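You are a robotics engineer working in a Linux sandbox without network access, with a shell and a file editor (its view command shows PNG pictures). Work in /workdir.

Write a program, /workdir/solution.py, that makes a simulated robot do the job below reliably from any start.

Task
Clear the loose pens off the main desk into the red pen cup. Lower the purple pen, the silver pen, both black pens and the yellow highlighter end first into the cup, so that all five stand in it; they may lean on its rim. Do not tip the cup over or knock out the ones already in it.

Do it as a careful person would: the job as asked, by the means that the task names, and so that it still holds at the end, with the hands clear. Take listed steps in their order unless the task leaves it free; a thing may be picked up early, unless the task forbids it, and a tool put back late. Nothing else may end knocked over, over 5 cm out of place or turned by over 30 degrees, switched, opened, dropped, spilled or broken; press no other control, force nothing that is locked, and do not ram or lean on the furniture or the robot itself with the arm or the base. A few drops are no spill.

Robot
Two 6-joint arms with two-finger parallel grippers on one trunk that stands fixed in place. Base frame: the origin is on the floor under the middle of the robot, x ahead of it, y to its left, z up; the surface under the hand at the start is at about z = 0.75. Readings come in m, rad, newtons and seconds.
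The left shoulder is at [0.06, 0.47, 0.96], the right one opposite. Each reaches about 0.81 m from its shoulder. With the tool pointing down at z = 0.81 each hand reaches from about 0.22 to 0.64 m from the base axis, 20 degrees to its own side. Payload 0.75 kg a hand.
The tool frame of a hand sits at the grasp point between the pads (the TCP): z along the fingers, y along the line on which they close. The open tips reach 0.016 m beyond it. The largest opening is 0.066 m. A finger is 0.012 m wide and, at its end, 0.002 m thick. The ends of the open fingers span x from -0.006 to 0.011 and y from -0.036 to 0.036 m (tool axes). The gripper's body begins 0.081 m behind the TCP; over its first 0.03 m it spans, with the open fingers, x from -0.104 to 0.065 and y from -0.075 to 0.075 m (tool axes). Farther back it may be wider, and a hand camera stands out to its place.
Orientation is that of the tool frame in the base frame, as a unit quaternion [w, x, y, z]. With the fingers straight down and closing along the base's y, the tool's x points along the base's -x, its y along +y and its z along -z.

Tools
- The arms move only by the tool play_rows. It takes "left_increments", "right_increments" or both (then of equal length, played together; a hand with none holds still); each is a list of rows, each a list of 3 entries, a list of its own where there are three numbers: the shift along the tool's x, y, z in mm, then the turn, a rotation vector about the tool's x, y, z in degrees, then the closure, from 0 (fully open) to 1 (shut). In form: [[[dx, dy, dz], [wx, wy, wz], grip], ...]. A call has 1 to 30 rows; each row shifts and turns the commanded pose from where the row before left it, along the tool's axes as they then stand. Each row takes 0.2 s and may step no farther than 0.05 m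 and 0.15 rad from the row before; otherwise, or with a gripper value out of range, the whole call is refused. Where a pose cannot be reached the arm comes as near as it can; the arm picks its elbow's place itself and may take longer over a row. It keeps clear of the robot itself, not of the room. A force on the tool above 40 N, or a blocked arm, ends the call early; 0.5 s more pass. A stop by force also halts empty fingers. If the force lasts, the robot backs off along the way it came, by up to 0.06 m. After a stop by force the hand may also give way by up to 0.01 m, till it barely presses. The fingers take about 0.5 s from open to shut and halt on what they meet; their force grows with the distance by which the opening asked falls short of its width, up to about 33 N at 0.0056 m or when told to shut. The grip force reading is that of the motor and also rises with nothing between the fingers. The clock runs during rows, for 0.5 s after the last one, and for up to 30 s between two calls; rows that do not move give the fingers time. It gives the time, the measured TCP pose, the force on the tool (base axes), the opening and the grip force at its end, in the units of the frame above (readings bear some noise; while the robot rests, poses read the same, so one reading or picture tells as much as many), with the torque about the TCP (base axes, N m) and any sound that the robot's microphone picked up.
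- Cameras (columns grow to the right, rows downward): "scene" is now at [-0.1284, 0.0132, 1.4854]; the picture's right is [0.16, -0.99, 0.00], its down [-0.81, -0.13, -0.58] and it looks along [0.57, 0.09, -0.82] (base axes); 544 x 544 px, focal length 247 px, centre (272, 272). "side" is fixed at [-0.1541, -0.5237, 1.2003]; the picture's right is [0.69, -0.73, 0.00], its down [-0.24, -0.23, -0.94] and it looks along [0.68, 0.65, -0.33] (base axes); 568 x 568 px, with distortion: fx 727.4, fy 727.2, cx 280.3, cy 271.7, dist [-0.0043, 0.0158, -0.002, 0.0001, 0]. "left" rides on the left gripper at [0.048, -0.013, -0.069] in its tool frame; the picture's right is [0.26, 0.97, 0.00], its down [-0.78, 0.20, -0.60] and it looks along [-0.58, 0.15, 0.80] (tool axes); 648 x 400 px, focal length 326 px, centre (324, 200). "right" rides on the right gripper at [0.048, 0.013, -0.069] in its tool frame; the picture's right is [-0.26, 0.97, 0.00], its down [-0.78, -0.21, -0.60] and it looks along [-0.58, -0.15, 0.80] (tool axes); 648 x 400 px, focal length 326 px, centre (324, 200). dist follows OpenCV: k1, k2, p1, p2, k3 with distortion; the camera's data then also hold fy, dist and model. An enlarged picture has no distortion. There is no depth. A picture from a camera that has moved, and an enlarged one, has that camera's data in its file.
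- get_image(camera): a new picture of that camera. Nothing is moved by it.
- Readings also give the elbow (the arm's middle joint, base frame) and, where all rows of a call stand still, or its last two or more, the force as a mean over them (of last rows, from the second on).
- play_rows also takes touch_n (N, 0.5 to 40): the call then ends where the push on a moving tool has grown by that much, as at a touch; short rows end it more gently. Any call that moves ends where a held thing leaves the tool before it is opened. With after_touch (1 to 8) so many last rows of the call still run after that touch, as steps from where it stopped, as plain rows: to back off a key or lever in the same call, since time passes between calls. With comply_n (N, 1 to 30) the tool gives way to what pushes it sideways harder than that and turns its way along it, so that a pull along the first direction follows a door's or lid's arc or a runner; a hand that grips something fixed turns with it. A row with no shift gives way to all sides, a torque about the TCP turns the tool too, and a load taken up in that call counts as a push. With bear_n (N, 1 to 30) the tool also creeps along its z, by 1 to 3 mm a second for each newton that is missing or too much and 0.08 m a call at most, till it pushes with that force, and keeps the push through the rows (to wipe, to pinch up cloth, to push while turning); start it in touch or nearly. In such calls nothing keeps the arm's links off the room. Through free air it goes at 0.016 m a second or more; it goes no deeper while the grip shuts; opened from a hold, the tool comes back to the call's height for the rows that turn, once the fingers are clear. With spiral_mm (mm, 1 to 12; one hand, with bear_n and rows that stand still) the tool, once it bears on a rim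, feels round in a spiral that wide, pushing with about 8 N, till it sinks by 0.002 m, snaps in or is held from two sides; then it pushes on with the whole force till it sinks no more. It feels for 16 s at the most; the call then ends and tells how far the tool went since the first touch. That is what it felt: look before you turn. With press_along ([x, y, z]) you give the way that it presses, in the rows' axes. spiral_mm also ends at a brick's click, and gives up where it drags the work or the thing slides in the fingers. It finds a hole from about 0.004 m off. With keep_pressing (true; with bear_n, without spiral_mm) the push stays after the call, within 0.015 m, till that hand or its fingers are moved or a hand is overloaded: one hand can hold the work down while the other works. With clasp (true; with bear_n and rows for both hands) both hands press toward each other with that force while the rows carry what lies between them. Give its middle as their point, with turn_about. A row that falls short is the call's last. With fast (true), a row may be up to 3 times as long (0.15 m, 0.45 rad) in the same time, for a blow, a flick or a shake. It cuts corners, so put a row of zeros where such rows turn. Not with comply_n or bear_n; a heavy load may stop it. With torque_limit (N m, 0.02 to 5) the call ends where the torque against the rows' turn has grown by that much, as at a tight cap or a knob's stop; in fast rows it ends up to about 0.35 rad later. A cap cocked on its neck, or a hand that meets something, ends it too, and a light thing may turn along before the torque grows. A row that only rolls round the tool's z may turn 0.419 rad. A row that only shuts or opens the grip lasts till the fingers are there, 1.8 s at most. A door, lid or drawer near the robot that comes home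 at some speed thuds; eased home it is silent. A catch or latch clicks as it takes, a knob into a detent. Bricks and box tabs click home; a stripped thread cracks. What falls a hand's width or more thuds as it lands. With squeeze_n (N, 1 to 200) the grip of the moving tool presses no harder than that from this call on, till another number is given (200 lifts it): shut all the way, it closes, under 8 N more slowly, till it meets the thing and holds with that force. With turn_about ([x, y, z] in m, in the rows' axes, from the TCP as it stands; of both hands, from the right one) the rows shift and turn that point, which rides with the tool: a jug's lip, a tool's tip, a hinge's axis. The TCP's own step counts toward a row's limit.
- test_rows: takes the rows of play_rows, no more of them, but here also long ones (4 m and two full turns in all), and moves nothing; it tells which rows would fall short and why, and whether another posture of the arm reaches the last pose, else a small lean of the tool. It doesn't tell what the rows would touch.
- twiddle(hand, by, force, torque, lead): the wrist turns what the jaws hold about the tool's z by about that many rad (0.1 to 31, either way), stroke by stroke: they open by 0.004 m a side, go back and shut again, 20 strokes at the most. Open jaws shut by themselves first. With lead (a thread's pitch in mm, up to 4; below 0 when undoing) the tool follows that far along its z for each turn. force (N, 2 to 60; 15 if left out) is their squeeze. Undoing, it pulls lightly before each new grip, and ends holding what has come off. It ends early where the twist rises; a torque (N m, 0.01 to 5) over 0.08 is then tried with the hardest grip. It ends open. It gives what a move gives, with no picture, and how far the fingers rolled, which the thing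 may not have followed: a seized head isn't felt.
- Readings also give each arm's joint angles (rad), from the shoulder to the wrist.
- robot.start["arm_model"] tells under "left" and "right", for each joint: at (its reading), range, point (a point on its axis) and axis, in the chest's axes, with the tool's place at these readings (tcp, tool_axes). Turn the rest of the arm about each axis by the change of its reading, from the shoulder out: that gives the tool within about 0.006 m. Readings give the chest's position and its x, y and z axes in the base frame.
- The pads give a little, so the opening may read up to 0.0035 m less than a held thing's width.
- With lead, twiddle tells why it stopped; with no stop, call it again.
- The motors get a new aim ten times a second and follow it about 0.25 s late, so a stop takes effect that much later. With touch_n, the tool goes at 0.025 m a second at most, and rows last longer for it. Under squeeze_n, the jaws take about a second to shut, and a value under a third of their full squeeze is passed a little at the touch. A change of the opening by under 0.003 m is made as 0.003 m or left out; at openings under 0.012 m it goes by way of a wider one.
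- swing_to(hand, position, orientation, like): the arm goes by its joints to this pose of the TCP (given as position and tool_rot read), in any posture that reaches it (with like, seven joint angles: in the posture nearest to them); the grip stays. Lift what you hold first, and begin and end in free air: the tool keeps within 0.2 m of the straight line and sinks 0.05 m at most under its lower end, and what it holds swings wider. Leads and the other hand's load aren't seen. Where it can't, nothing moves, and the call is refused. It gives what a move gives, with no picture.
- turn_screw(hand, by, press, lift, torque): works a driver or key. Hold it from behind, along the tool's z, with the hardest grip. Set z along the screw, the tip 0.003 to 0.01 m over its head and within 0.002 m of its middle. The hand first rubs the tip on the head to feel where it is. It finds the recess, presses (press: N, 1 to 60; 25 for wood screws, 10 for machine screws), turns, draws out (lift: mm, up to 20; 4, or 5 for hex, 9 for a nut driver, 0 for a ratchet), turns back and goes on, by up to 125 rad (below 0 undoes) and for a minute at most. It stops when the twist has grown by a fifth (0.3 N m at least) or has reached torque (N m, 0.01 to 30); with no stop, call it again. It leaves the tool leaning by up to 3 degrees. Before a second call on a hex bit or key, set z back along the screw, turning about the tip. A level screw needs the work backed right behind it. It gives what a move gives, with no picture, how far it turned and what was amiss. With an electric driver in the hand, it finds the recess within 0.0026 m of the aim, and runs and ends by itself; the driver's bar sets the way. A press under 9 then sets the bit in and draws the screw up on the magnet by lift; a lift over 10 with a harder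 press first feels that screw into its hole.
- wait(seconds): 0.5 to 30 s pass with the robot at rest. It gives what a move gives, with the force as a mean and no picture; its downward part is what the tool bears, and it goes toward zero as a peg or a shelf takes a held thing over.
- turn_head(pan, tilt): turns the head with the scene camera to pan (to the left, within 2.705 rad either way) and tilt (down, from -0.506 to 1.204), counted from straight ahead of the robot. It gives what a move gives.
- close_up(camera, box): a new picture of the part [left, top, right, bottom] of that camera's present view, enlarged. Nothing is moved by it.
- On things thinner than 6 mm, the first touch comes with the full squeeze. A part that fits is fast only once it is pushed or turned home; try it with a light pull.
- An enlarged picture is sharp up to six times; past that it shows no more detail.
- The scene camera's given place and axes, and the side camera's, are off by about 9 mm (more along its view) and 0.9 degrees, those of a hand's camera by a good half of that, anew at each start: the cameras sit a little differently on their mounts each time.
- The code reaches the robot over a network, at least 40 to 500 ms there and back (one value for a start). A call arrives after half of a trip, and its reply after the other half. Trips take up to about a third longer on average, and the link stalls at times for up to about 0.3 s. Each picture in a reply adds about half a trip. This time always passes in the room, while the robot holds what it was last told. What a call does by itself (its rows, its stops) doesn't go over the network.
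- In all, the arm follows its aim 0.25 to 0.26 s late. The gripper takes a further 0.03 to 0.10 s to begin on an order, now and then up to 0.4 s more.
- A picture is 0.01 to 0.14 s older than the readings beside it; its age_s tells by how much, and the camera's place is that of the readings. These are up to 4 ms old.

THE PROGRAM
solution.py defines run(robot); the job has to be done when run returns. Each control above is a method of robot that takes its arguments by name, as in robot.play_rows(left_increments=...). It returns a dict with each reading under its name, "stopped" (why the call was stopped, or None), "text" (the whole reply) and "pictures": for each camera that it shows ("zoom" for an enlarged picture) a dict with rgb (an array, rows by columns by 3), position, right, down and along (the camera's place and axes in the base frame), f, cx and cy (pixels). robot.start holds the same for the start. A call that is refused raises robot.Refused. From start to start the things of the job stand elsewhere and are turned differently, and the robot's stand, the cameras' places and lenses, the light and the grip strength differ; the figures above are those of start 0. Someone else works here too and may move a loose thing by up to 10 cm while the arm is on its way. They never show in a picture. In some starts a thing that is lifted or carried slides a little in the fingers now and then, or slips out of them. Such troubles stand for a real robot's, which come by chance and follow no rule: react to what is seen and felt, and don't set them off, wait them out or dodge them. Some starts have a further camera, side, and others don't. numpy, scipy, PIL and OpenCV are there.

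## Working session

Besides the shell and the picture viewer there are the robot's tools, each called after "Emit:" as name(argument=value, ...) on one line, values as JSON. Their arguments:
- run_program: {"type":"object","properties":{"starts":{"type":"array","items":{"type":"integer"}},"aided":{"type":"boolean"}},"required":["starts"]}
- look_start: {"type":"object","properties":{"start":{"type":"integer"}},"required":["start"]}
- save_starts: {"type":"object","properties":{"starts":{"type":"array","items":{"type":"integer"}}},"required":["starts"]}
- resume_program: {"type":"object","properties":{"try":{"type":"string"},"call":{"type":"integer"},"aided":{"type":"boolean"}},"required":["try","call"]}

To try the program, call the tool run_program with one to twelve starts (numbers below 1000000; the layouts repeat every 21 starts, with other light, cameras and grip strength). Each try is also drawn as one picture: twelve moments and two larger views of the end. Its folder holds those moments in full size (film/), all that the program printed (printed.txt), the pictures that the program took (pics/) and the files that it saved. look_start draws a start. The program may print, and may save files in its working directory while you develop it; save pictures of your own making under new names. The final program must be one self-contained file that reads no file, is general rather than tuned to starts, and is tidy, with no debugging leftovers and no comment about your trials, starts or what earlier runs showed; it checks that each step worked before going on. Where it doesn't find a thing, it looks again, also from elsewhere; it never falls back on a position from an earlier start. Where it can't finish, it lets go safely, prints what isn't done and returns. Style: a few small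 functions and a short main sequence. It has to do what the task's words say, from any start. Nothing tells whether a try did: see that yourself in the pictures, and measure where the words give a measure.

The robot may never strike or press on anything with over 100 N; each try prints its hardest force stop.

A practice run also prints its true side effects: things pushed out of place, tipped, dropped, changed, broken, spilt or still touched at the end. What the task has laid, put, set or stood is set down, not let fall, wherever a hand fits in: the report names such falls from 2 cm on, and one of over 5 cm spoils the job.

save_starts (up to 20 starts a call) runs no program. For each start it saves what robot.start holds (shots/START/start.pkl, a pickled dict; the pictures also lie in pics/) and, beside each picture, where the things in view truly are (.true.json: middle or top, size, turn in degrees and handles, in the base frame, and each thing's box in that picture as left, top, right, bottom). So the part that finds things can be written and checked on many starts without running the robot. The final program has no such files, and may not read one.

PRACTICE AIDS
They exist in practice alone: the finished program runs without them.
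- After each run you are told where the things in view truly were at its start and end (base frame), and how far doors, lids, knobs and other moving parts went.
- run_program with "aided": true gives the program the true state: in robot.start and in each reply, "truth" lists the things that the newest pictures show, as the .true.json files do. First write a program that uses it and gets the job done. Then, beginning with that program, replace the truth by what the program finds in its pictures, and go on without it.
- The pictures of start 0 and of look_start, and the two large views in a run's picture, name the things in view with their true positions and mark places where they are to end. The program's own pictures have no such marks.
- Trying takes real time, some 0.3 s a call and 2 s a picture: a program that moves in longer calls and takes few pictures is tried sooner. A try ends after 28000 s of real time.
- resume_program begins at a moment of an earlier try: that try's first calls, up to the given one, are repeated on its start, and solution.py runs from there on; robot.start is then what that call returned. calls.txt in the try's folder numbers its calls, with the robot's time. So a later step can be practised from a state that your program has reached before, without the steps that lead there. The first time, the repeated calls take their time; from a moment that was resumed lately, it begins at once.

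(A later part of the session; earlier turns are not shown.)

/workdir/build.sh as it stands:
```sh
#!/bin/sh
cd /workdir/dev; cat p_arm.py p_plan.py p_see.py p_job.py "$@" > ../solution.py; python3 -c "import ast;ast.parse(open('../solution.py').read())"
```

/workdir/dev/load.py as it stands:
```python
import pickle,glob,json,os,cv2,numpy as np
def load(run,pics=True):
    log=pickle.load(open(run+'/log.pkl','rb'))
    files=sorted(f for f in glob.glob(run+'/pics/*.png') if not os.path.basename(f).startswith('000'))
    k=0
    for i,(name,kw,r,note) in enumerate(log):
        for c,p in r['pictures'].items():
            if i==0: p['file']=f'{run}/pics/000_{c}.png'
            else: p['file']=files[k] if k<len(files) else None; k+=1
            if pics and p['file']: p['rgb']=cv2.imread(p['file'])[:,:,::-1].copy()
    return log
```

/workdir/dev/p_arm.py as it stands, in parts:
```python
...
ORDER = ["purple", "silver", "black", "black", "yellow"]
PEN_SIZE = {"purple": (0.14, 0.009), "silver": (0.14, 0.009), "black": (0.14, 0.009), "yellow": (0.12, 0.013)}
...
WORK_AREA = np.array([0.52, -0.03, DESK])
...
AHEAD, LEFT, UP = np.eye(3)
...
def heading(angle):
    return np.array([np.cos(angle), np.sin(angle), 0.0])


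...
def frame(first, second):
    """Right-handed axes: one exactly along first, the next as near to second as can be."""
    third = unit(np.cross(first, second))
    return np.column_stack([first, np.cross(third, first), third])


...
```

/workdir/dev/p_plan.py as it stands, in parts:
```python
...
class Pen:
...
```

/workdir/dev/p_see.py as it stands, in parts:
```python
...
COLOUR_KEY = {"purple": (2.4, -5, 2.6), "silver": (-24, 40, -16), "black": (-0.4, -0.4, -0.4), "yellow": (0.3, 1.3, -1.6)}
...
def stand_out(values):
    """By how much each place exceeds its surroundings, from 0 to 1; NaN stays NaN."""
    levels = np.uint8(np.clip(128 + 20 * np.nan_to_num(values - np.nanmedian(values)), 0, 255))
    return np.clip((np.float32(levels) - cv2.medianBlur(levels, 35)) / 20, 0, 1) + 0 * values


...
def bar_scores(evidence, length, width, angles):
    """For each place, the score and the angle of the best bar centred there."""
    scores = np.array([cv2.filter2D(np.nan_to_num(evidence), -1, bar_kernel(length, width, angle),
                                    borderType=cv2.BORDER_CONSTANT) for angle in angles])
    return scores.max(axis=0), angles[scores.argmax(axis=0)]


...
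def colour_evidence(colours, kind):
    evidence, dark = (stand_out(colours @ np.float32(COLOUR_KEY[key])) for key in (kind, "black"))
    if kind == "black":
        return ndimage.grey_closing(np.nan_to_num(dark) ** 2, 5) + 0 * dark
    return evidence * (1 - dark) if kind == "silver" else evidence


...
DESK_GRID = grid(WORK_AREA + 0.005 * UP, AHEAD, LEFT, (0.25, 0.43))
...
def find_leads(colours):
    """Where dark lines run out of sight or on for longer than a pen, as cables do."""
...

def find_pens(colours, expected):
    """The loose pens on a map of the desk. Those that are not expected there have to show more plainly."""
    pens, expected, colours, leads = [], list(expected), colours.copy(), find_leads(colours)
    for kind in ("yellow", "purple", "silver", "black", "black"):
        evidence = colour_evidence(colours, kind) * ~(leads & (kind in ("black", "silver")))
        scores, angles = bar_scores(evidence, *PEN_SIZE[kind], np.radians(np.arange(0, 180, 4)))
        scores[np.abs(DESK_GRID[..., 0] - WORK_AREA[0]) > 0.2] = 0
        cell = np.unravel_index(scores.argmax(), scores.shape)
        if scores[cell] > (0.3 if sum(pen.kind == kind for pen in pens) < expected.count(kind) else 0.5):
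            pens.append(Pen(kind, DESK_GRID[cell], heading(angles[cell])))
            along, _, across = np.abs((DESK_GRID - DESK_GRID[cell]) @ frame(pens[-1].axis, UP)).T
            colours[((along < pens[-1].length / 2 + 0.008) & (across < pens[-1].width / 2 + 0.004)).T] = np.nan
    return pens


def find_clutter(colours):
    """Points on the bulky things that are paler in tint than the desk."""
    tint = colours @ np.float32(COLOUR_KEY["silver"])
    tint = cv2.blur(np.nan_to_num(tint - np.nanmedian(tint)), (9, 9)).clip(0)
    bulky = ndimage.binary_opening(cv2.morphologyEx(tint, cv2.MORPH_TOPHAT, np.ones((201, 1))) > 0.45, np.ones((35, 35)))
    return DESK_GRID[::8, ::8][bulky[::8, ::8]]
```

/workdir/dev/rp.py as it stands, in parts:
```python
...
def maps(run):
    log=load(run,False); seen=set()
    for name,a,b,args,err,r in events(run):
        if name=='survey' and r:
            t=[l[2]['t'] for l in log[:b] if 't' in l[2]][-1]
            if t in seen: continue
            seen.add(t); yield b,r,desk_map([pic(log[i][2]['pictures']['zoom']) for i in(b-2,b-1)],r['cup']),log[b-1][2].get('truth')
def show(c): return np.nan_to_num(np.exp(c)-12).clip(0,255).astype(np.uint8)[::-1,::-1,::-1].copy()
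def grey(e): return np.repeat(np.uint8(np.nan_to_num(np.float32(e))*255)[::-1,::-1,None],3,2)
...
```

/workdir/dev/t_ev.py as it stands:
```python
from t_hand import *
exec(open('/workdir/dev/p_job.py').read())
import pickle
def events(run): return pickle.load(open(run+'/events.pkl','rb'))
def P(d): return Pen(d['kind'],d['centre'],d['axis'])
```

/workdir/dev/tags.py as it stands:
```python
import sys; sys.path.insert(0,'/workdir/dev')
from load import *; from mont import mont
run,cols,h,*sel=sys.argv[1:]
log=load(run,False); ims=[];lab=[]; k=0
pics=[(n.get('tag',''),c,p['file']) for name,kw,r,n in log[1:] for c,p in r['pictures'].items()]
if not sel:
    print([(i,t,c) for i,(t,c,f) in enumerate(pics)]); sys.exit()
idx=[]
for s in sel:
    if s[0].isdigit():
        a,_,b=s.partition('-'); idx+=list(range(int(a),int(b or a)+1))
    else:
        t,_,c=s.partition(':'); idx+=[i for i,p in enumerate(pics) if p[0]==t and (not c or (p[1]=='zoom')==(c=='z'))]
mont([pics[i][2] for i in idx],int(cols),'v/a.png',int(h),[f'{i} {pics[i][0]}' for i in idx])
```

```bash
cd /workdir; for s in 155 166; do echo == $s; grep -v '!stow\|!pick' runs/017_start$s/dbg.txt | sed -E 's/ -?[0-9]+d / /g' | cut -c1-240; done
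```

```text
== 155
SURVEY t 11 cup [506, 36] ypsb true [496, 38] []
PLAN purple left stub 25 tilt 30 roll -7 at [0.509 0.165] az 8 cost 5.2 call 9
   lift [4, 0]   offset [-16, -9, 0] p7
 |p9 0.58[1, 23] |p10 0.61[6, 8] |p11 0.59[7, 0] |p12 0.54[1, -2] |down 1 [1, -1, 1] F-7 |p13 0.44[0, -1] |seat [0.5, 0.6, 0.3] F6 gap 0.009
   p14 held 0.99 d [-6, -13, -8] tip [11, 40, 150] axis [-0.18 -0.1  -0.98] err [-1, 1, -2]
 |down 2 [1, -1, 2] F-6 |released [([-1, -1], 1)]
SURVEY t 112 cup [506, 36] ysb true [496, 38] [([-5, 12], 1)]
PLAN silver right stub 25 tilt 30 roll 0 at [ 0.522 -0.18 ] az -12 cost 4.3 call 68
   lift [0, 0]   offset [-5, 7, 0] p20
 |p22 0.89[-25, -5] |p23 0.98[-7, -2] |p24 0.95[1, -1] |down -1 [2, 1, 0] F-6 |p25 0.96[2, -1] |seat [0.0, -0.7, -0.5] F7 gap 0.0092
   p26 held 0.94 d [-4, 7, -4] tip [11, -47, 152] axis [-0.19  0.05 -0.98] err [-8, 1, 1]
 |down 0 [0, 1, 1] F-7 |released [([-8, 13], 1), ([5, 2], 1)]
SURVEY t 210 cup [506, 36] ysb true [496, 38] [([-7, 13], 1), ([4, -19], 0)]
PLAN black left stub 25 tilt 30 roll 0 at [ 0.391 -0.062] az -76 cost 4.6 call 123
   lift [0, 0]   offset [-16, -6, 0] p34
 |p36 0.73[-19, 11] |p37 0.75[-4, 5] |p38 0.74[2, 1] |down 1 [0, 0, 1] F-6 |p39 0.67[0, 0] |seat [0.2, -0.3, -0.4] F7 gap 0.0092
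   p40 held 0.98 d [-7, -8, -8] tip [7, 42, 151] axis [-0.19 -0.11 -0.98] err [-2, 2, -2]
 |down 2 [2, -2, 2] F-4 |released [([-10, 14], 1), ([0, -3], 1), ([7, -25], 1)]
SURVEY t 314 cup [506, 35] ys true [496, 38] [([-9, 14], 1), ([3, 10], 0), ([8, -25], 1)]
  !search call 187 pic 49: it is not in sight
SURVEY t 348 cup [506, 35] ys true [496, 38] [([-9, 14], 1), ([3, 10], 0), ([8, -25], 1)]
  !search call 199 pic 57: it is not in sight
SURVEY t 385 cup [506, 36] ys true [496, 38] [([-9, 14], 1), ([3, 10], 0), ([8, -25], 1)]
  !search call 211 pic 65: it is not in sight
SURVEY t 425 cup [506, 35] ys true [496, 38] [([-9, 14], 1), ([3, 10], 0), ([8, -25], 1)]
  !search call 223 pic 73: it is not in sight
SURVEY t 465 cup [506, 36] ys true [496, 38] [([-9, 14], 1), ([3, 10], 0), ([8, -25], 1)]
  !search call 235 pic 81: it is not in sight
SURVEY t 504 cup [506, 36] ys true [496, 38] [([-9, 14], 1), ([3, 10], 0), ([8, -25], 1)]
  !search call 247 pic 89: it is not in sight
SURVEY t 542 cup [506, 36] ys true [496, 38] [([-9, 14], 1), ([3, 10], 0), ([8, -25], 1)]
PLAN yellow right stub 19 tilt 20 roll 0 at [ 0.463 -0.091] az 24 cost 4.4 call 252
   lift [54, 0]   offset [-5, 4, 0] p94
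 |p96 0.86[-8, 6] |p97 0.80[-2, -1] |p98 0.74[-1, 0] |down 3 [-2, 0, 3] F-5 |p99 0.64[-2, 0] |seat [0.4, -0.5, -0.4] F12 gap 0.0139
   p100 held 0.97 d [-3, 3, -3] tip [15, -66, 151] axis [-0.16 -0.14 -0.98] err [-7, 1, 0]
 |down 43 [6, 6, 43] F-5   p101 held 0.95 d [0, 0, 0] tip [9, -74, 159] axis [-0.25 -0.09 -0.96] err [-6, 0, 0]
 |down -1 [0, -1, -1] F-5 |released [([-14, 12], 1), ([-4, 11], 0), ([8, -25], 1), ([11, 8], 0)]
SURVEY t 668 cup [508, 42] s true [497, 44] [([-14, 12], 1), ([-4, 11], 0), ([8, -25], 1), ([15, 10], 0)]
PLAN silver left stub 25 tilt 30 roll 0 at [0.415 0.161] az -88 cost 4.1 call 321
   lift [49, 0]   offset [-18, -1, 0] p109
 |p111 0.90[-1, 7] |p112 0.98[-1, 3] |p113 0.99[0, 1] |down 3 [0, -1, 3] F-5 |p114 0.96[-2, -1] |seat [0.3, -0.1, -0.2] F9 gap 0.0092
SURVEY t 727 cup [508, 42] s true [497, 44] [([-14, 13], 1), ([-4, 11], 0), ([8, -25], 1), ([15, 10], 0)]
PLAN silver left stub 25 tilt 20 roll 0 at [0.443 0.18 ] az -88 cost 4.8 call 357
   lift [0, 0]   offset [-17, -5, 0] p121
 |p123 0.82[-8, 6] |p124 0.97[-3, 5] |p125 0.98[0, 1] |down 2 [-1, -2, 2] F-3 |p126 0.95[0, 0] |seat [0.1, -0.3, -0.4] F8 gap 0.0092
   p127 held 0.96 d [-7, -4, -8] tip [5, 63, 150] axis [-0.24  0.12 -0.96] err [0, 3, -5]
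 |down 22 [6, -3, 22] F-5   p128 held 0.96 d [1, 0, 1] tip [13, 67, 160] axis [-0.23  0.1  -0.97] err [1, 2, -4]
 |down 22 [6, -2, 22] F-6   p129 held 0.96 d [0, 0, 0] tip [4, 62, 160] axis [-0.23  0.1  -0.97] err [1, 3, -3]
 |down 23 [6, -2, 23] F-6 |released [([-20, 14], 1), ([-2, -15], 23), ([1, 19], 1), ([6, -25], 1), ([7, -4], -1)]
SURVEY t 878 cup [515, 47]  true [504, 50] [([-18, 14], 1), ([-1, -17], 1), ([1, 19], 1), ([6, -25], 1), ([7, -4], -1)]
== 166
SURVEY t 11 cup [584, 64] ypsbb true [568, 41] []
PLAN purple left stub 25 tilt 10 roll -13 at [0.576 0.197] az 92 cost 9.4 call 9
   lift [0, 0]   offset [-16, -5, 0] p7
 |p9 0.98[-23, -9] |p10 0.98[-9, 1]  !trace_lying call 23 pic 11: the pen is not where it was
SURVEY t 54 cup [584, 64] ypsbb true [568, 41] []
PLAN purple left stub 25 tilt 30 roll 7 at [0.65  0.342] az -92 cost 7.2 call 32
   lift [0, 0]   offset [-6, -12, 0] p16
 |p18 0.99[1, 0] |p19 0.98[6, -4] |p20 0.99[2, -2] |down 14 [2, -2, 14] F-5 |p21 0.90[-8, -3] |p22 0.98[-1, 0] |down 3 [0, -1, 4] F-5 |p23 0.90[-2, -1]  !pinch call 62 pic 23: the fingers did not close on the pen
SURVEY t 115 cup [584, 64] ypsbb true [568, 41] []
PLAN purple left stub 25 tilt 38 roll 7 at [0.65  0.342] az -92 cost 8.2 call 71
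   lift [0, 0]   offset [-6, -22, 0] p30
SURVEY t 168 cup [584, 64] ypsbb true [568, 41] []
PLAN purple left stub 25 tilt 30 roll 7 at [0.65  0.342] az -92 cost 7.2 call 108
   lift [0, 0]   offset [-7, -11, 0] p45
 |p47 0.96[20, -1] |p48 0.99[-1, -3] |p49 0.98[1, -1] |down 18 [3, -1, 19] F-5 |p50 0.84[-9, -3] |p51 0.93[-5, 0] |down -3 [3, -1, -3] F-4 |p52 0.82[10, -1] |p53 0.98[-9, 0] |down 0 [3, 0, 1] F-4 |p54 0.90[2, 0]  !pinch call 151 pic 54: the
SURVEY t 245 cup [584, 64] ypsbb true [568, 41] []
PLAN purple left stub 25 tilt 20 roll 13 at [0.65  0.342] az -92 cost 8.3 call 160
   lift [0, 0]   offset [-8, -8, 0] p59
 |p61 0.99[13, 3] |p62 0.97[10, -2] |p63 0.99[2, -1] |down 3 [2, -3, 4] F-4 |p64 0.98[-2, -2] |seat [0.1, -1.2, -1.5] F5 gap 0.0088
   p65 held 0.97 d [0, 4, 1] tip [16, 67, 161] axis [-0.19 -0.04 -0.98] err [-6, -2, 1]
 |down -5 [-1, -1, -4] F-6 |released [([9, -4], 1)]
SURVEY t 345 cup [584, 64] ysbb true [568, 41] [([-4, 12], 0)]
PLAN silver left stub 25 tilt 30 roll 7 at [0.486 0.177] az -132 cost 5.0 call 217
   lift [58, 40]   offset [-6, -11, 0] p71
 |p73 0.92[-4, 6] |p74 0.95[6, 0] |p75 0.96[3, -1] |down -5 [-2, -1, -4] F-4 |p76 0.86[6, -3] |seat [-0.1, -0.6, -0.6] F7 gap 0.0091
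   p77 held 0.94 d [2, 1, 2] tip [20, 54, 161] axis [-0.15 -0.13 -0.98] err [-8, -2, 1]
 |down -4 [-2, -2, -3] F-4 |released [([-5, 13], 0), ([9, -5], 1)]
SURVEY t 443 cup [584, 63] ybb true [568, 41] [([-9, 12], 0), ([2, 10], 1)]
PLAN black right stub 25 tilt 30 roll 0 at [ 0.392 -0.101] az -32 cost 4.1 call 274
   lift [150, -40]   offset [-20, -21, 0] p85
 |p87 0.74[6, 4] |p88 0.84[3, 3] |p89 0.83[0, 0] |down -0 [0, 0, 0] F-5 |p90 0.85[0, 1] |seat [0.3, -0.5, -0.5] F7 gap 0.0091
   p91 held 0.98 d [-3, 1, -4] tip [22, -52, 153] axis [-0.07  0.09 -0.99] err [1, 0, 0]
 |down 2 [1, 1, 2] F-4 |released [([-11, 14], 0), ([6, 12], 1), ([-3, -6], 2)]
SURVEY t 535 cup [585, 70] yb true [570, 47] [([-11, 14], 0), ([6, 12], 1), ([-9, -22], 1)]
PLAN black right stub 25 tilt 30 roll 0 at [ 0.39  -0.211] az 4 cost 4.7 call 330
   lift [150, 0]   offset [-20, -22, 0] p99
 |p101 0.73[5, 1] |p102 0.77[3, 2] |p103 0.78[1, 1] |down -0 [1, 2, 0] F-6 |p104 0.75[-1, 1] |seat [0.7, -0.1, -0.1] F10 gap 0.0091
   p105 held 0.98 d [-1, -2, -2] tip [25, -56, 154] axis [-0.06  0.09 -0.99] err [0, -2, -1]
 |down 0 [1, 1, 0] F-4 |released [([-11, 14], 0), ([8, 11], 1), ([-9, -25], 1), ([-2, -3], 1)]
SURVEY t 629 cup [588, 76] y true [572, 53] [([-11, 14], 0), ([8, 11], 1), ([-10, -24], 1), ([-4, -16], 1)]
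PLAN yellow left stub 19 tilt 38 roll -7 at [ 0.448 -0.043] az -8 cost 5.4 call 387
   lift [105, 80]   offset [-6, -19, 0] p113
 |p115 0.72[-14, -30] |p116 0.74[-3, -14] |p117 0.69[-1, 5] |p118 0.65[-1, 2] |down 9 [1, -2, 9] F-7 |p119 0.54[-10, 4] |p120 0.75[0, -3] |down -0 [1, -3, 0] F-7 |p121 0.59[-2, 1] |seat [0.7, -0.9, -1.0] F8 gap 0.0139
   p122 held 0.98 d [-2, 9, 0] tip [16, 65, 157] axis [-0.2  -0.01 -0.98] err [-12, -2, 11]
 |down 22 [4, 2, 23] F-6   p123 held 0.98 d [2, -4, 2] tip [24, 50, 159] axis [-0.15 -0.13 -0.98] err [-10, -2, 9]
 |down 95 [15, 12, 96] F-4   p124 held 0.98 d [-1, 4, -1] tip [16, 59, 155] axis [-0.19 -0.05 -0.98] err [-10, -2, 9]
 |down 26 [4, -1, 27] F-5 |released [([-21, 11], 0), ([-2, 18], 1), ([-16, -23], 1), ([-6, -14], 0), ([10, -12], 20)]
SURVEY t 770 cup [582, 73]  true [567, 50] [([-18, 13], 0), ([-1, 18], 1), ([-16, -23], 1), ([-3, -14], 0), ([10, 1], 1)]
```

```bash
cd /workdir/dev; cat > t_m3.py <<'E'
from rp import *
run=sys.argv[1]; k=int(sys.argv[2])
for j,(b,r,c,T) in enumerate(maps(run)):
    if j==k:
        im=show(c); ims=[im]+[grey(colour_evidence(c,kind)) for kind in('silver','black')]+[grey(find_leads(c))]
        for p in find_pens(c,ORDER):
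            print(p)
        cv2.imwrite('../v/a.png',np.vstack([np.hstack(ims[:2]),np.hstack(ims[2:])])); break
E
python3 t_m3.py ../runs/017_start155 0
```

```text
Pen(kind='yellow', centre=array([ 0.518, -0.067,  0.755]), axis=array([0.914, 0.407, 0.   ]))
Pen(kind='purple', centre=array([0.578, 0.175, 0.755]), axis=array([0.99 , 0.139, 0.   ]))
Pen(kind='silver', centre=array([ 0.59 , -0.195,  0.755]), axis=array([-0.978,  0.208,  0.   ]))
Pen(kind='black', centre=array([ 0.408, -0.13 ,  0.755]), axis=array([-0.242,  0.97 ,  0.   ]))
```

View /workdir/v/a.png

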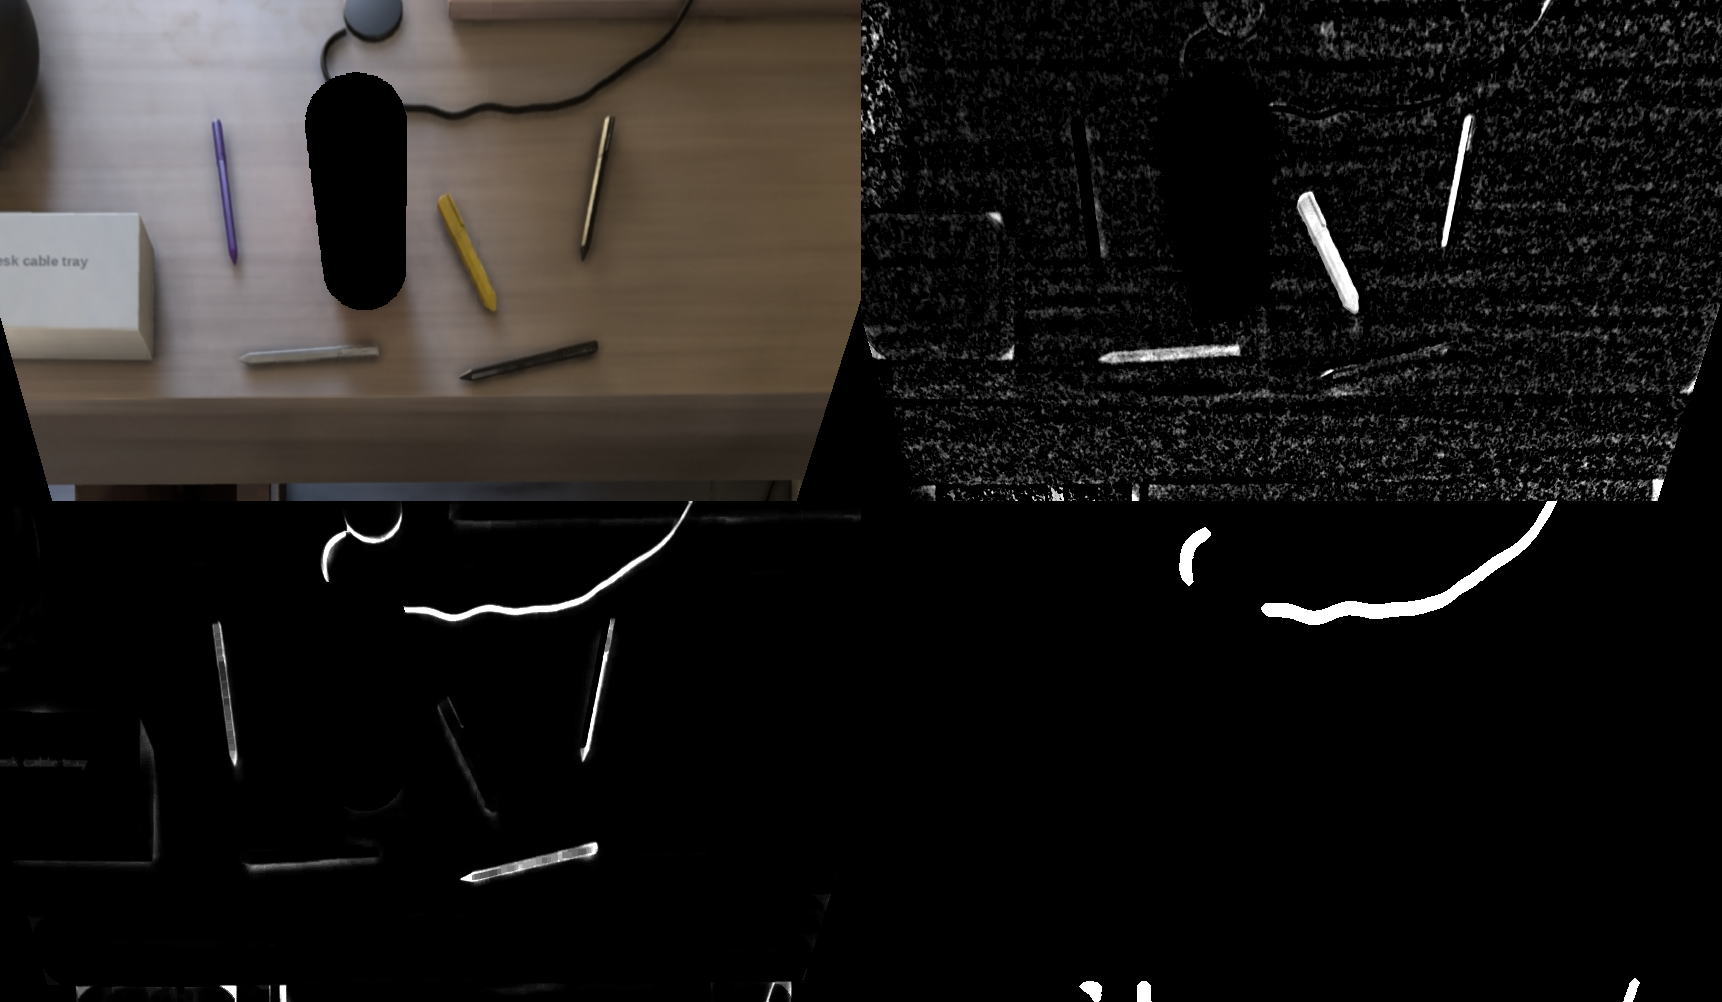

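```bash
cd /workdir/dev; grep -n "def kinds" -A6 *.py | head -12; cat > t_m4.py <<'E'
from rp import *
import os
M=pickle.load(open('/tmp/maps.pkl','rb'))
D=[(str(tag),np.float16(c),[Pen(*k) for k in K]) for tag,c,K in M]
for run in sorted(glob.glob('../runs/01[3-7]_*')):
    log=load(run,False); T0=log[0][2]['truth']; P0=[t for t in T0 if t['name'] in('pen','highlighter')]; c0=[t['centre'] for t in T0 if t['name']=='pen cup'][0]
    if len(P0)!=5: print(run,'skip'); continue
    b,r,c,T=next(maps(run)); off=(r['cup']-c0)*[1,1,0]
    D.append((run[-12:],np.float16(c),[Pen(k,np.array(t['centre'])+off,heading(np.radians(t['turn']if 'turn' in t else t['turned']))) if 0 else Pen(k,np.array(t['centre'])+off,AHEAD) for k,t in zip(ORDER,P0)]))
pickle.dump([(a,c,[(k.kind,k.centre,k.axis) for k in K]) for a,c,K in D],open('/tmp/maps2.pkl','wb')); print(len(D))
E
python3 t_m4.py; cat > t_m5.py <<'E'
from rp import *
D=pickle.load(open('/tmp/maps2.pkl','rb')); F={'silver':[],'black':[]}
for tag,c,K in D:
    c=np.float32(c); leads=find_leads(c); ev=np.maximum(colour_evidence(c,'silver'),colour_evidence(c,'black'))*~leads
    sc,an=bar_scores(ev,0.14,0.009,np.radians(np.arange(0,180,4))); dark=c@np.float32(COLOUR_KEY['black']); dk=stand_out(dark)
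    for kind,centre,axis in K:
        if kind in F:
            cell=np.unravel_index((sc*(np.linalg.norm((DESK_GRID-centre)[...,:2],axis=2)<0.022)).argmax(),sc.shape); a=an[cell]
            steps=np.arange(-55,56)[:,None]; offs=np.arange(-6,7)
            strip=ndimage.map_coordinates(np.nan_to_num(dk),[cell[0]+steps*np.cos(a)-offs*np.sin(a),cell[1]+steps*np.sin(a)+offs*np.cos(a)],order=1)
            F[kind].append((sc[cell],np.median(strip.max(1)),strip.mean(),np.median(np.sort(strip,1)[:,-3]),tag))
for k,v in F.items():
    a=np.array([x[:4] for x in v]); print(k,len(a)); print(np.percentile(a,[0,2,10,50,90,98,100],axis=0).T.round(2))
print(sorted([(round(x[1],2),x[4]) for x in F['silver']])[-5:]); print(sorted([(round(x[1],2),x[4]) for x in F['black']])[:5])
E
python3 t_m5.py
```

```text
t_hand.py:8:def kinds(T):
t_hand.py-9-    ps=sorted([t for t in T if t['name']=='pen'],key=lambda t:-t['centre'][1])
t_hand.py-10-    return list(zip(ORDER,ps))+[('yellow',t) for t in T if t['name']=='highlighter']
t_hand.py-11-if __name__=='__main__':
t_hand.py-12-  ims=[]
t_hand.py-13-  for run in sys.argv[1:]:
t_hand.py-14-    log=load(run); arms={}; K=kinds(log[0][2]['truth']); last=None
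68
silver 68
[[0.28 0.31 0.45 0.59 0.72 0.78 0.81]
 [0.16 0.25 0.32 0.45 0.75 0.97 1.  ]
 [0.04 0.07 0.09 0.13 0.22 0.42 0.47]
 [0.05 0.11 0.15 0.27 0.6  0.86 0.94]]
black 136
[[0.43 0.45 0.51 0.68 0.85 0.88 0.93]
 [0.75 0.83 0.94 1.   1.   1.   1.  ]
 [0.36 0.42 0.45 0.61 0.78 0.82 0.84]
 [0.67 0.7  0.82 0.96 1.   1.   1.  ]]
[(np.float32(0.92), '013_start118'), (np.float32(0.94), '014_start118'), (np.float32(0.95), '012_59:5'), (np.float32(0.97), '012_56:5'), (np.float32(1.0), '012_55:5')]
[(np.float32(0.75), '009_7:5'), (np.float32(0.76), '010_7:5'), (np.float32(0.8), '011_45:5'), (np.float32(0.84), '017_start155'), (np.float32(0.85), '011_47:5')]
```

```bash
cd /workdir/dev; python3 - <<'E'
p='p_see.py'; s=open(p).read()
old=s[s.index('def find_pens'):s.index('def find_clutter')]
new='''def take_bars(evidence, kind, expected, most):
    """Pens that fit the evidence, each with the cells that it covers. Any more than expected have to show plainly."""
    found = []
    while len(found) < most:
        scores, angles = bar_scores(evidence, *PEN_SIZE[kind], np.radians(np.arange(0, 180, 4)))
        scores[np.abs(DESK_GRID[..., 0] - WORK_AREA[0]) > 0.2] = 0
        cell = np.unravel_index(scores.argmax(), scores.shape)
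        if scores[cell] < (0.3 if len(found) < expected else 0.5):
            break
        pen = Pen(kind, DESK_GRID[cell], heading(angles[cell]))
        along, _, across = np.moveaxis(np.abs((DESK_GRID - pen.centre) @ frame(pen.axis, UP)), 2, 0)
        found.append((pen, (along < pen.length / 2 + 0.008) & (across < pen.width / 2 + 0.004)))
        evidence = evidence * ~found[-1][1]
    return found


def find_pens(colours, expected):
    """The loose pens on a map of the desk. Silver and black are told apart by comparison, as both may glint."""
    pens, free = [], ~find_leads(colours)
    for kind in ("yellow", "purple"):
        for pen, cells in take_bars(colour_evidence(colours, kind), kind, expected.count(kind), 1):
            pens.append(pen)
            free &= ~cells
    silver, black = (np.nan_to_num(colour_evidence(colours, kind)) * free for kind in ("silver", "black"))
    found = take_bars(np.maximum(silver, black), "black", expected.count("black") + expected.count("silver"), 3)
    paleness = [(silver - black)[cells].mean() for _, cells in found]
    if len(found) > expected.count("black") or (found and "silver" in expected and max(paleness) > -0.1):
        found[np.argmax(paleness)][0].kind = "silver"
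    return pens + [pen for pen, _ in found]


'''
s=s.replace(old,new); open(p,'w').write(s)
E
cd ..; ./build.sh logger.py; cd dev; cat > t_m6.py <<'E'
from rp import *
D=pickle.load(open('/tmp/maps2.pkl','rb')); F=[]; S=[]
for tag,c,K in D:
    c=np.float32(c); pens=find_pens(c,ORDER); K=[Pen(*k) for k in K]
    err=[min([np.linalg.norm((p.centre-k.centre)[:2]) for p in pens if k.kind==p.kind],default=9) for k in K]
    if max(err)>0.02 or len(pens)!=5: print(tag,len(pens),np.round(err,3))
    free=~find_leads(c)
    for kind in('yellow','purple'):
        for pen,cells in take_bars(colour_evidence(c,kind),kind,1,1): free&=~cells
    silver,black=(np.nan_to_num(colour_evidence(c,k))*free for k in('silver','black')); ev=np.maximum(silver,black)
    found=take_bars(ev,'black',3,3); F.append(sorted((silver-black)[m].mean() for _,m in found)[-2:])
    for _,m in found: ev=ev*~m
    sc=bar_scores(ev,0.14,0.009,np.radians(np.arange(0,180,4)))[0]; sc[np.abs(DESK_GRID[...,0]-WORK_AREA[0])>0.2]=0; S.append((round(float(sc.max()),2),tag))
F=np.array(F); print('second',np.sort(F[:,0])[-6:].round(2),'first',np.sort(F[:,1])[:6].round(2),'gap',np.sort(F[:,1]-F[:,0])[:6].round(2)); print(sorted(S)[-8:])
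E
time python3 t_m6.py
```

```text
Still running in the background as job /tmp/bash_jobs.1000/8f76c74b0e53 (pid 7070).
```

```bash
cd /workdir; python3 dev/tags.py runs/017_start166 4 300 3 9 10 11 14 18 19 20 21 23 32 33
```

```text
(no output)
```

View /workdir/v/a.png

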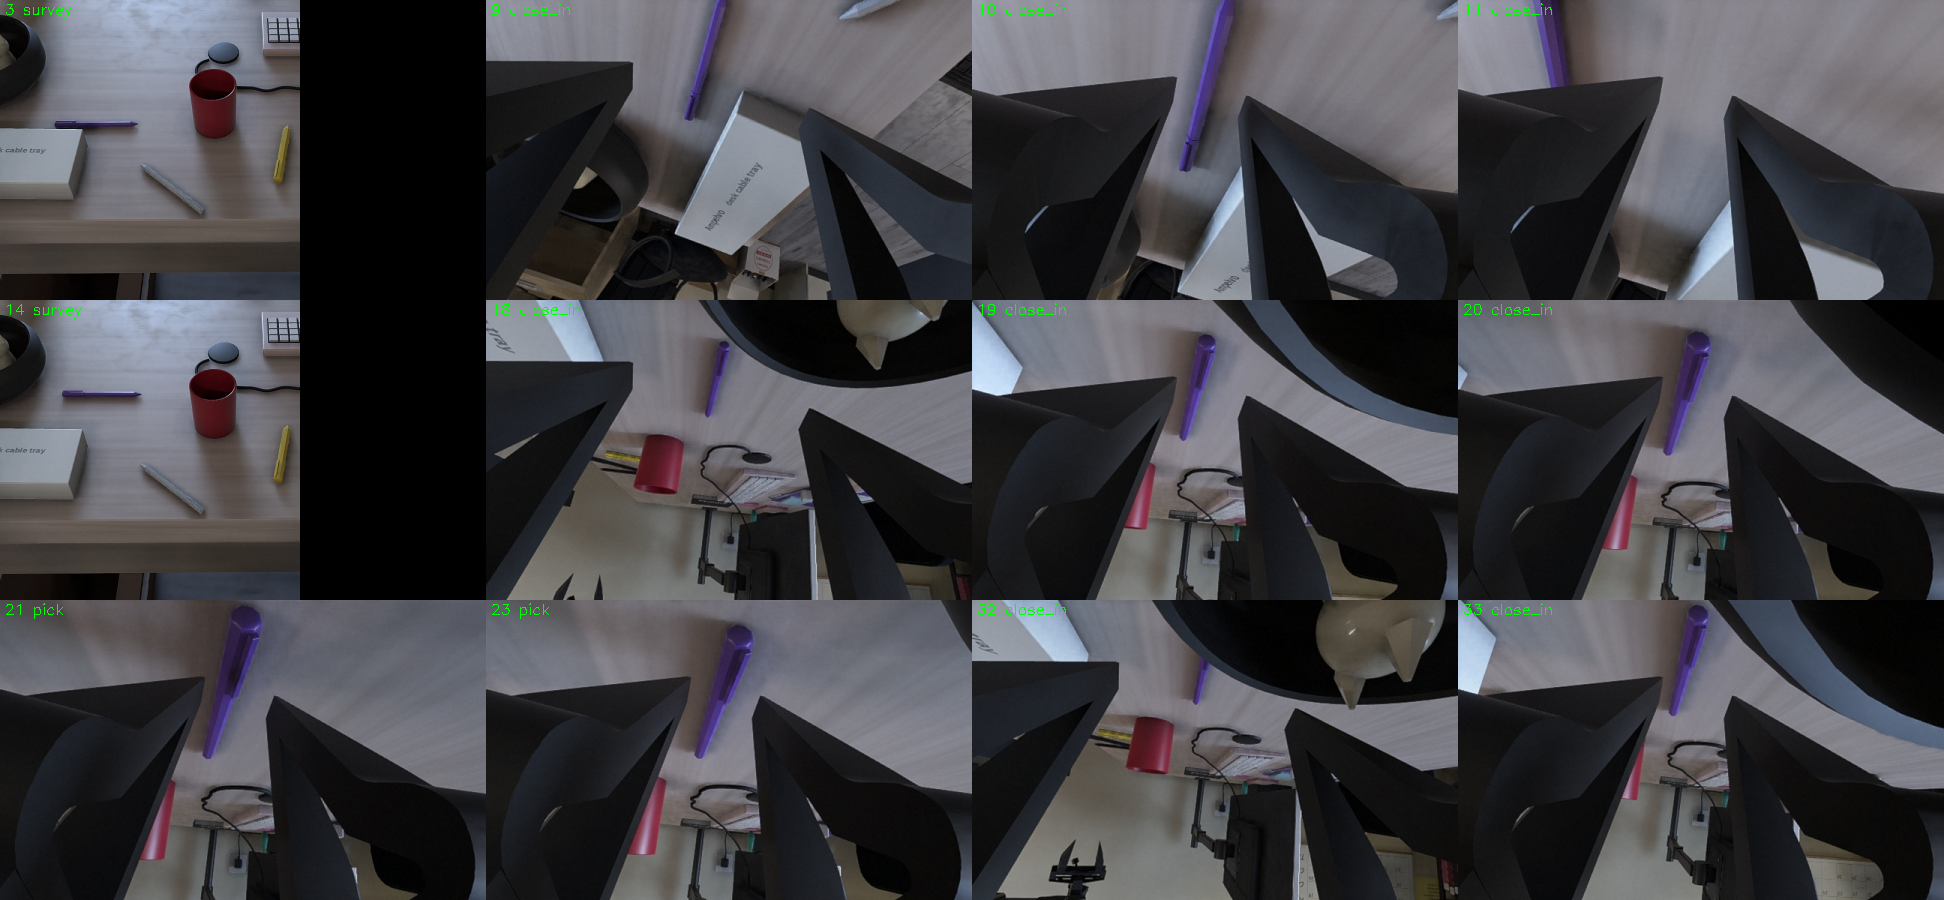

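```bash
cat /tmp/bash_jobs.1000/8f76c74b0e53/stdout /tmp/bash_jobs.1000/8f76c74b0e53/stderr; cd /workdir/dev; python3 - <<'E'
from rp import *
log=load('../runs/017_start166',False); seen={}
for l in log:
    for t in l[2].get('truth',[]):
        if t['name'] not in seen: seen[t['name']]=t
for n,t in seen.items(): print(n,t.get('centre'),t.get('size'),t.get('foot_top_z'))
D=pickle.load(open('/tmp/maps2.pkl','rb')); ims=[]
for tag,c,K in D[::6]:
    c=np.float32(c); d=c.mean(2); d=np.nanmedian(d)-d
    im=show(c); m=ndimage.binary_opening(np.nan_to_num(d)>0.5,np.ones((25,25)))
    cv2.drawContours(im,cv2.findContours(np.uint8(m[::-1,::-1]),cv2.RETR_LIST,cv2.CHAIN_APPROX_NONE)[0],-1,(0,255,0),2)
    ims.append(cv2.resize(im,None,fx=0.55,fy=0.55,interpolation=cv2.INTER_AREA))
cv2.imwrite('../v/a.png',np.vstack([np.hstack(ims[i:i+4]) for i in(0,4,8)]))
E
```

```text
011_45:5 4 [0.006 9.    0.005 0.005 0.003]
017_start159 4 [0.004 9.    0.002 0.002 0.004]
second [-0.07 -0.07 -0.06 -0.03  0.01  0.13] first [-0.18 -0.13 -0.04  0.02  0.1   0.1 ] gap [0.05 0.16 0.18 0.23 0.25 0.26]
[(0.26, '017_start149'), (0.27, '015_start107'), (0.28, '017_start159'), (0.29, '011_44:5'), (0.3, '011_45:5'), (0.34, '014_start123'), (0.34, '016_start163'), (0.36, '017_start161')]

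real	11m3.733s
user	10m18.870s
sys	0m42.788s
pen [0.562, 0.242, 0.755] [0.14, 0.011, 0.009] [0.75, 0.759]
red pen cup None [0.048, 0.048] None
pen cup [0.568, 0.041, 0.795] [0.076, 0.074, 0.09] [0.75, 0.84]
highlighter [0.496, -0.072, 0.757] [0.12, 0.015, 0.013] [0.75, 0.763]
cable tray box [0.465, 0.398, 0.771] [0.295, 0.11, 0.042] [0.75, 0.792]
cat figure [0.69, 0.445, 0.797] [0.086, 0.059, 0.078] [0.758, 0.836]
desk bowl [0.69, 0.455, 0.785] [0.205, 0.199, 0.07] [0.75, 0.82]
monitor arm elbow [0.758, -0.485, 1.02] None None
monitor lead [0.715, -0.157, 0.782] None None
wipes tub lid [1.03, 0.45, 0.936] [0.114, 0.114, 0.022] [0.925, 0.947]
wipes tub [1.03, 0.45, 0.837] [0.11, 0.11, 0.175] [0.75, 0.925]
keyboard [0.805, -0.255, 0.761] [0.42, 0.13, 0.021] [0.75, 0.771]
computer mouse [1.0, -0.01, 0.767] [0.061, 0.104, 0.034] [0.75, 0.784]
eraser [0.96, -0.17, 0.772] [0.045, 0.03, 0.028] [0.758, 0.786]
desk monitor [0.867, -0.318, 1.023] None None
planner [0.73, -0.56, 0.758] [0.17, 0.16, 0.016] [0.75, 0.766]
```

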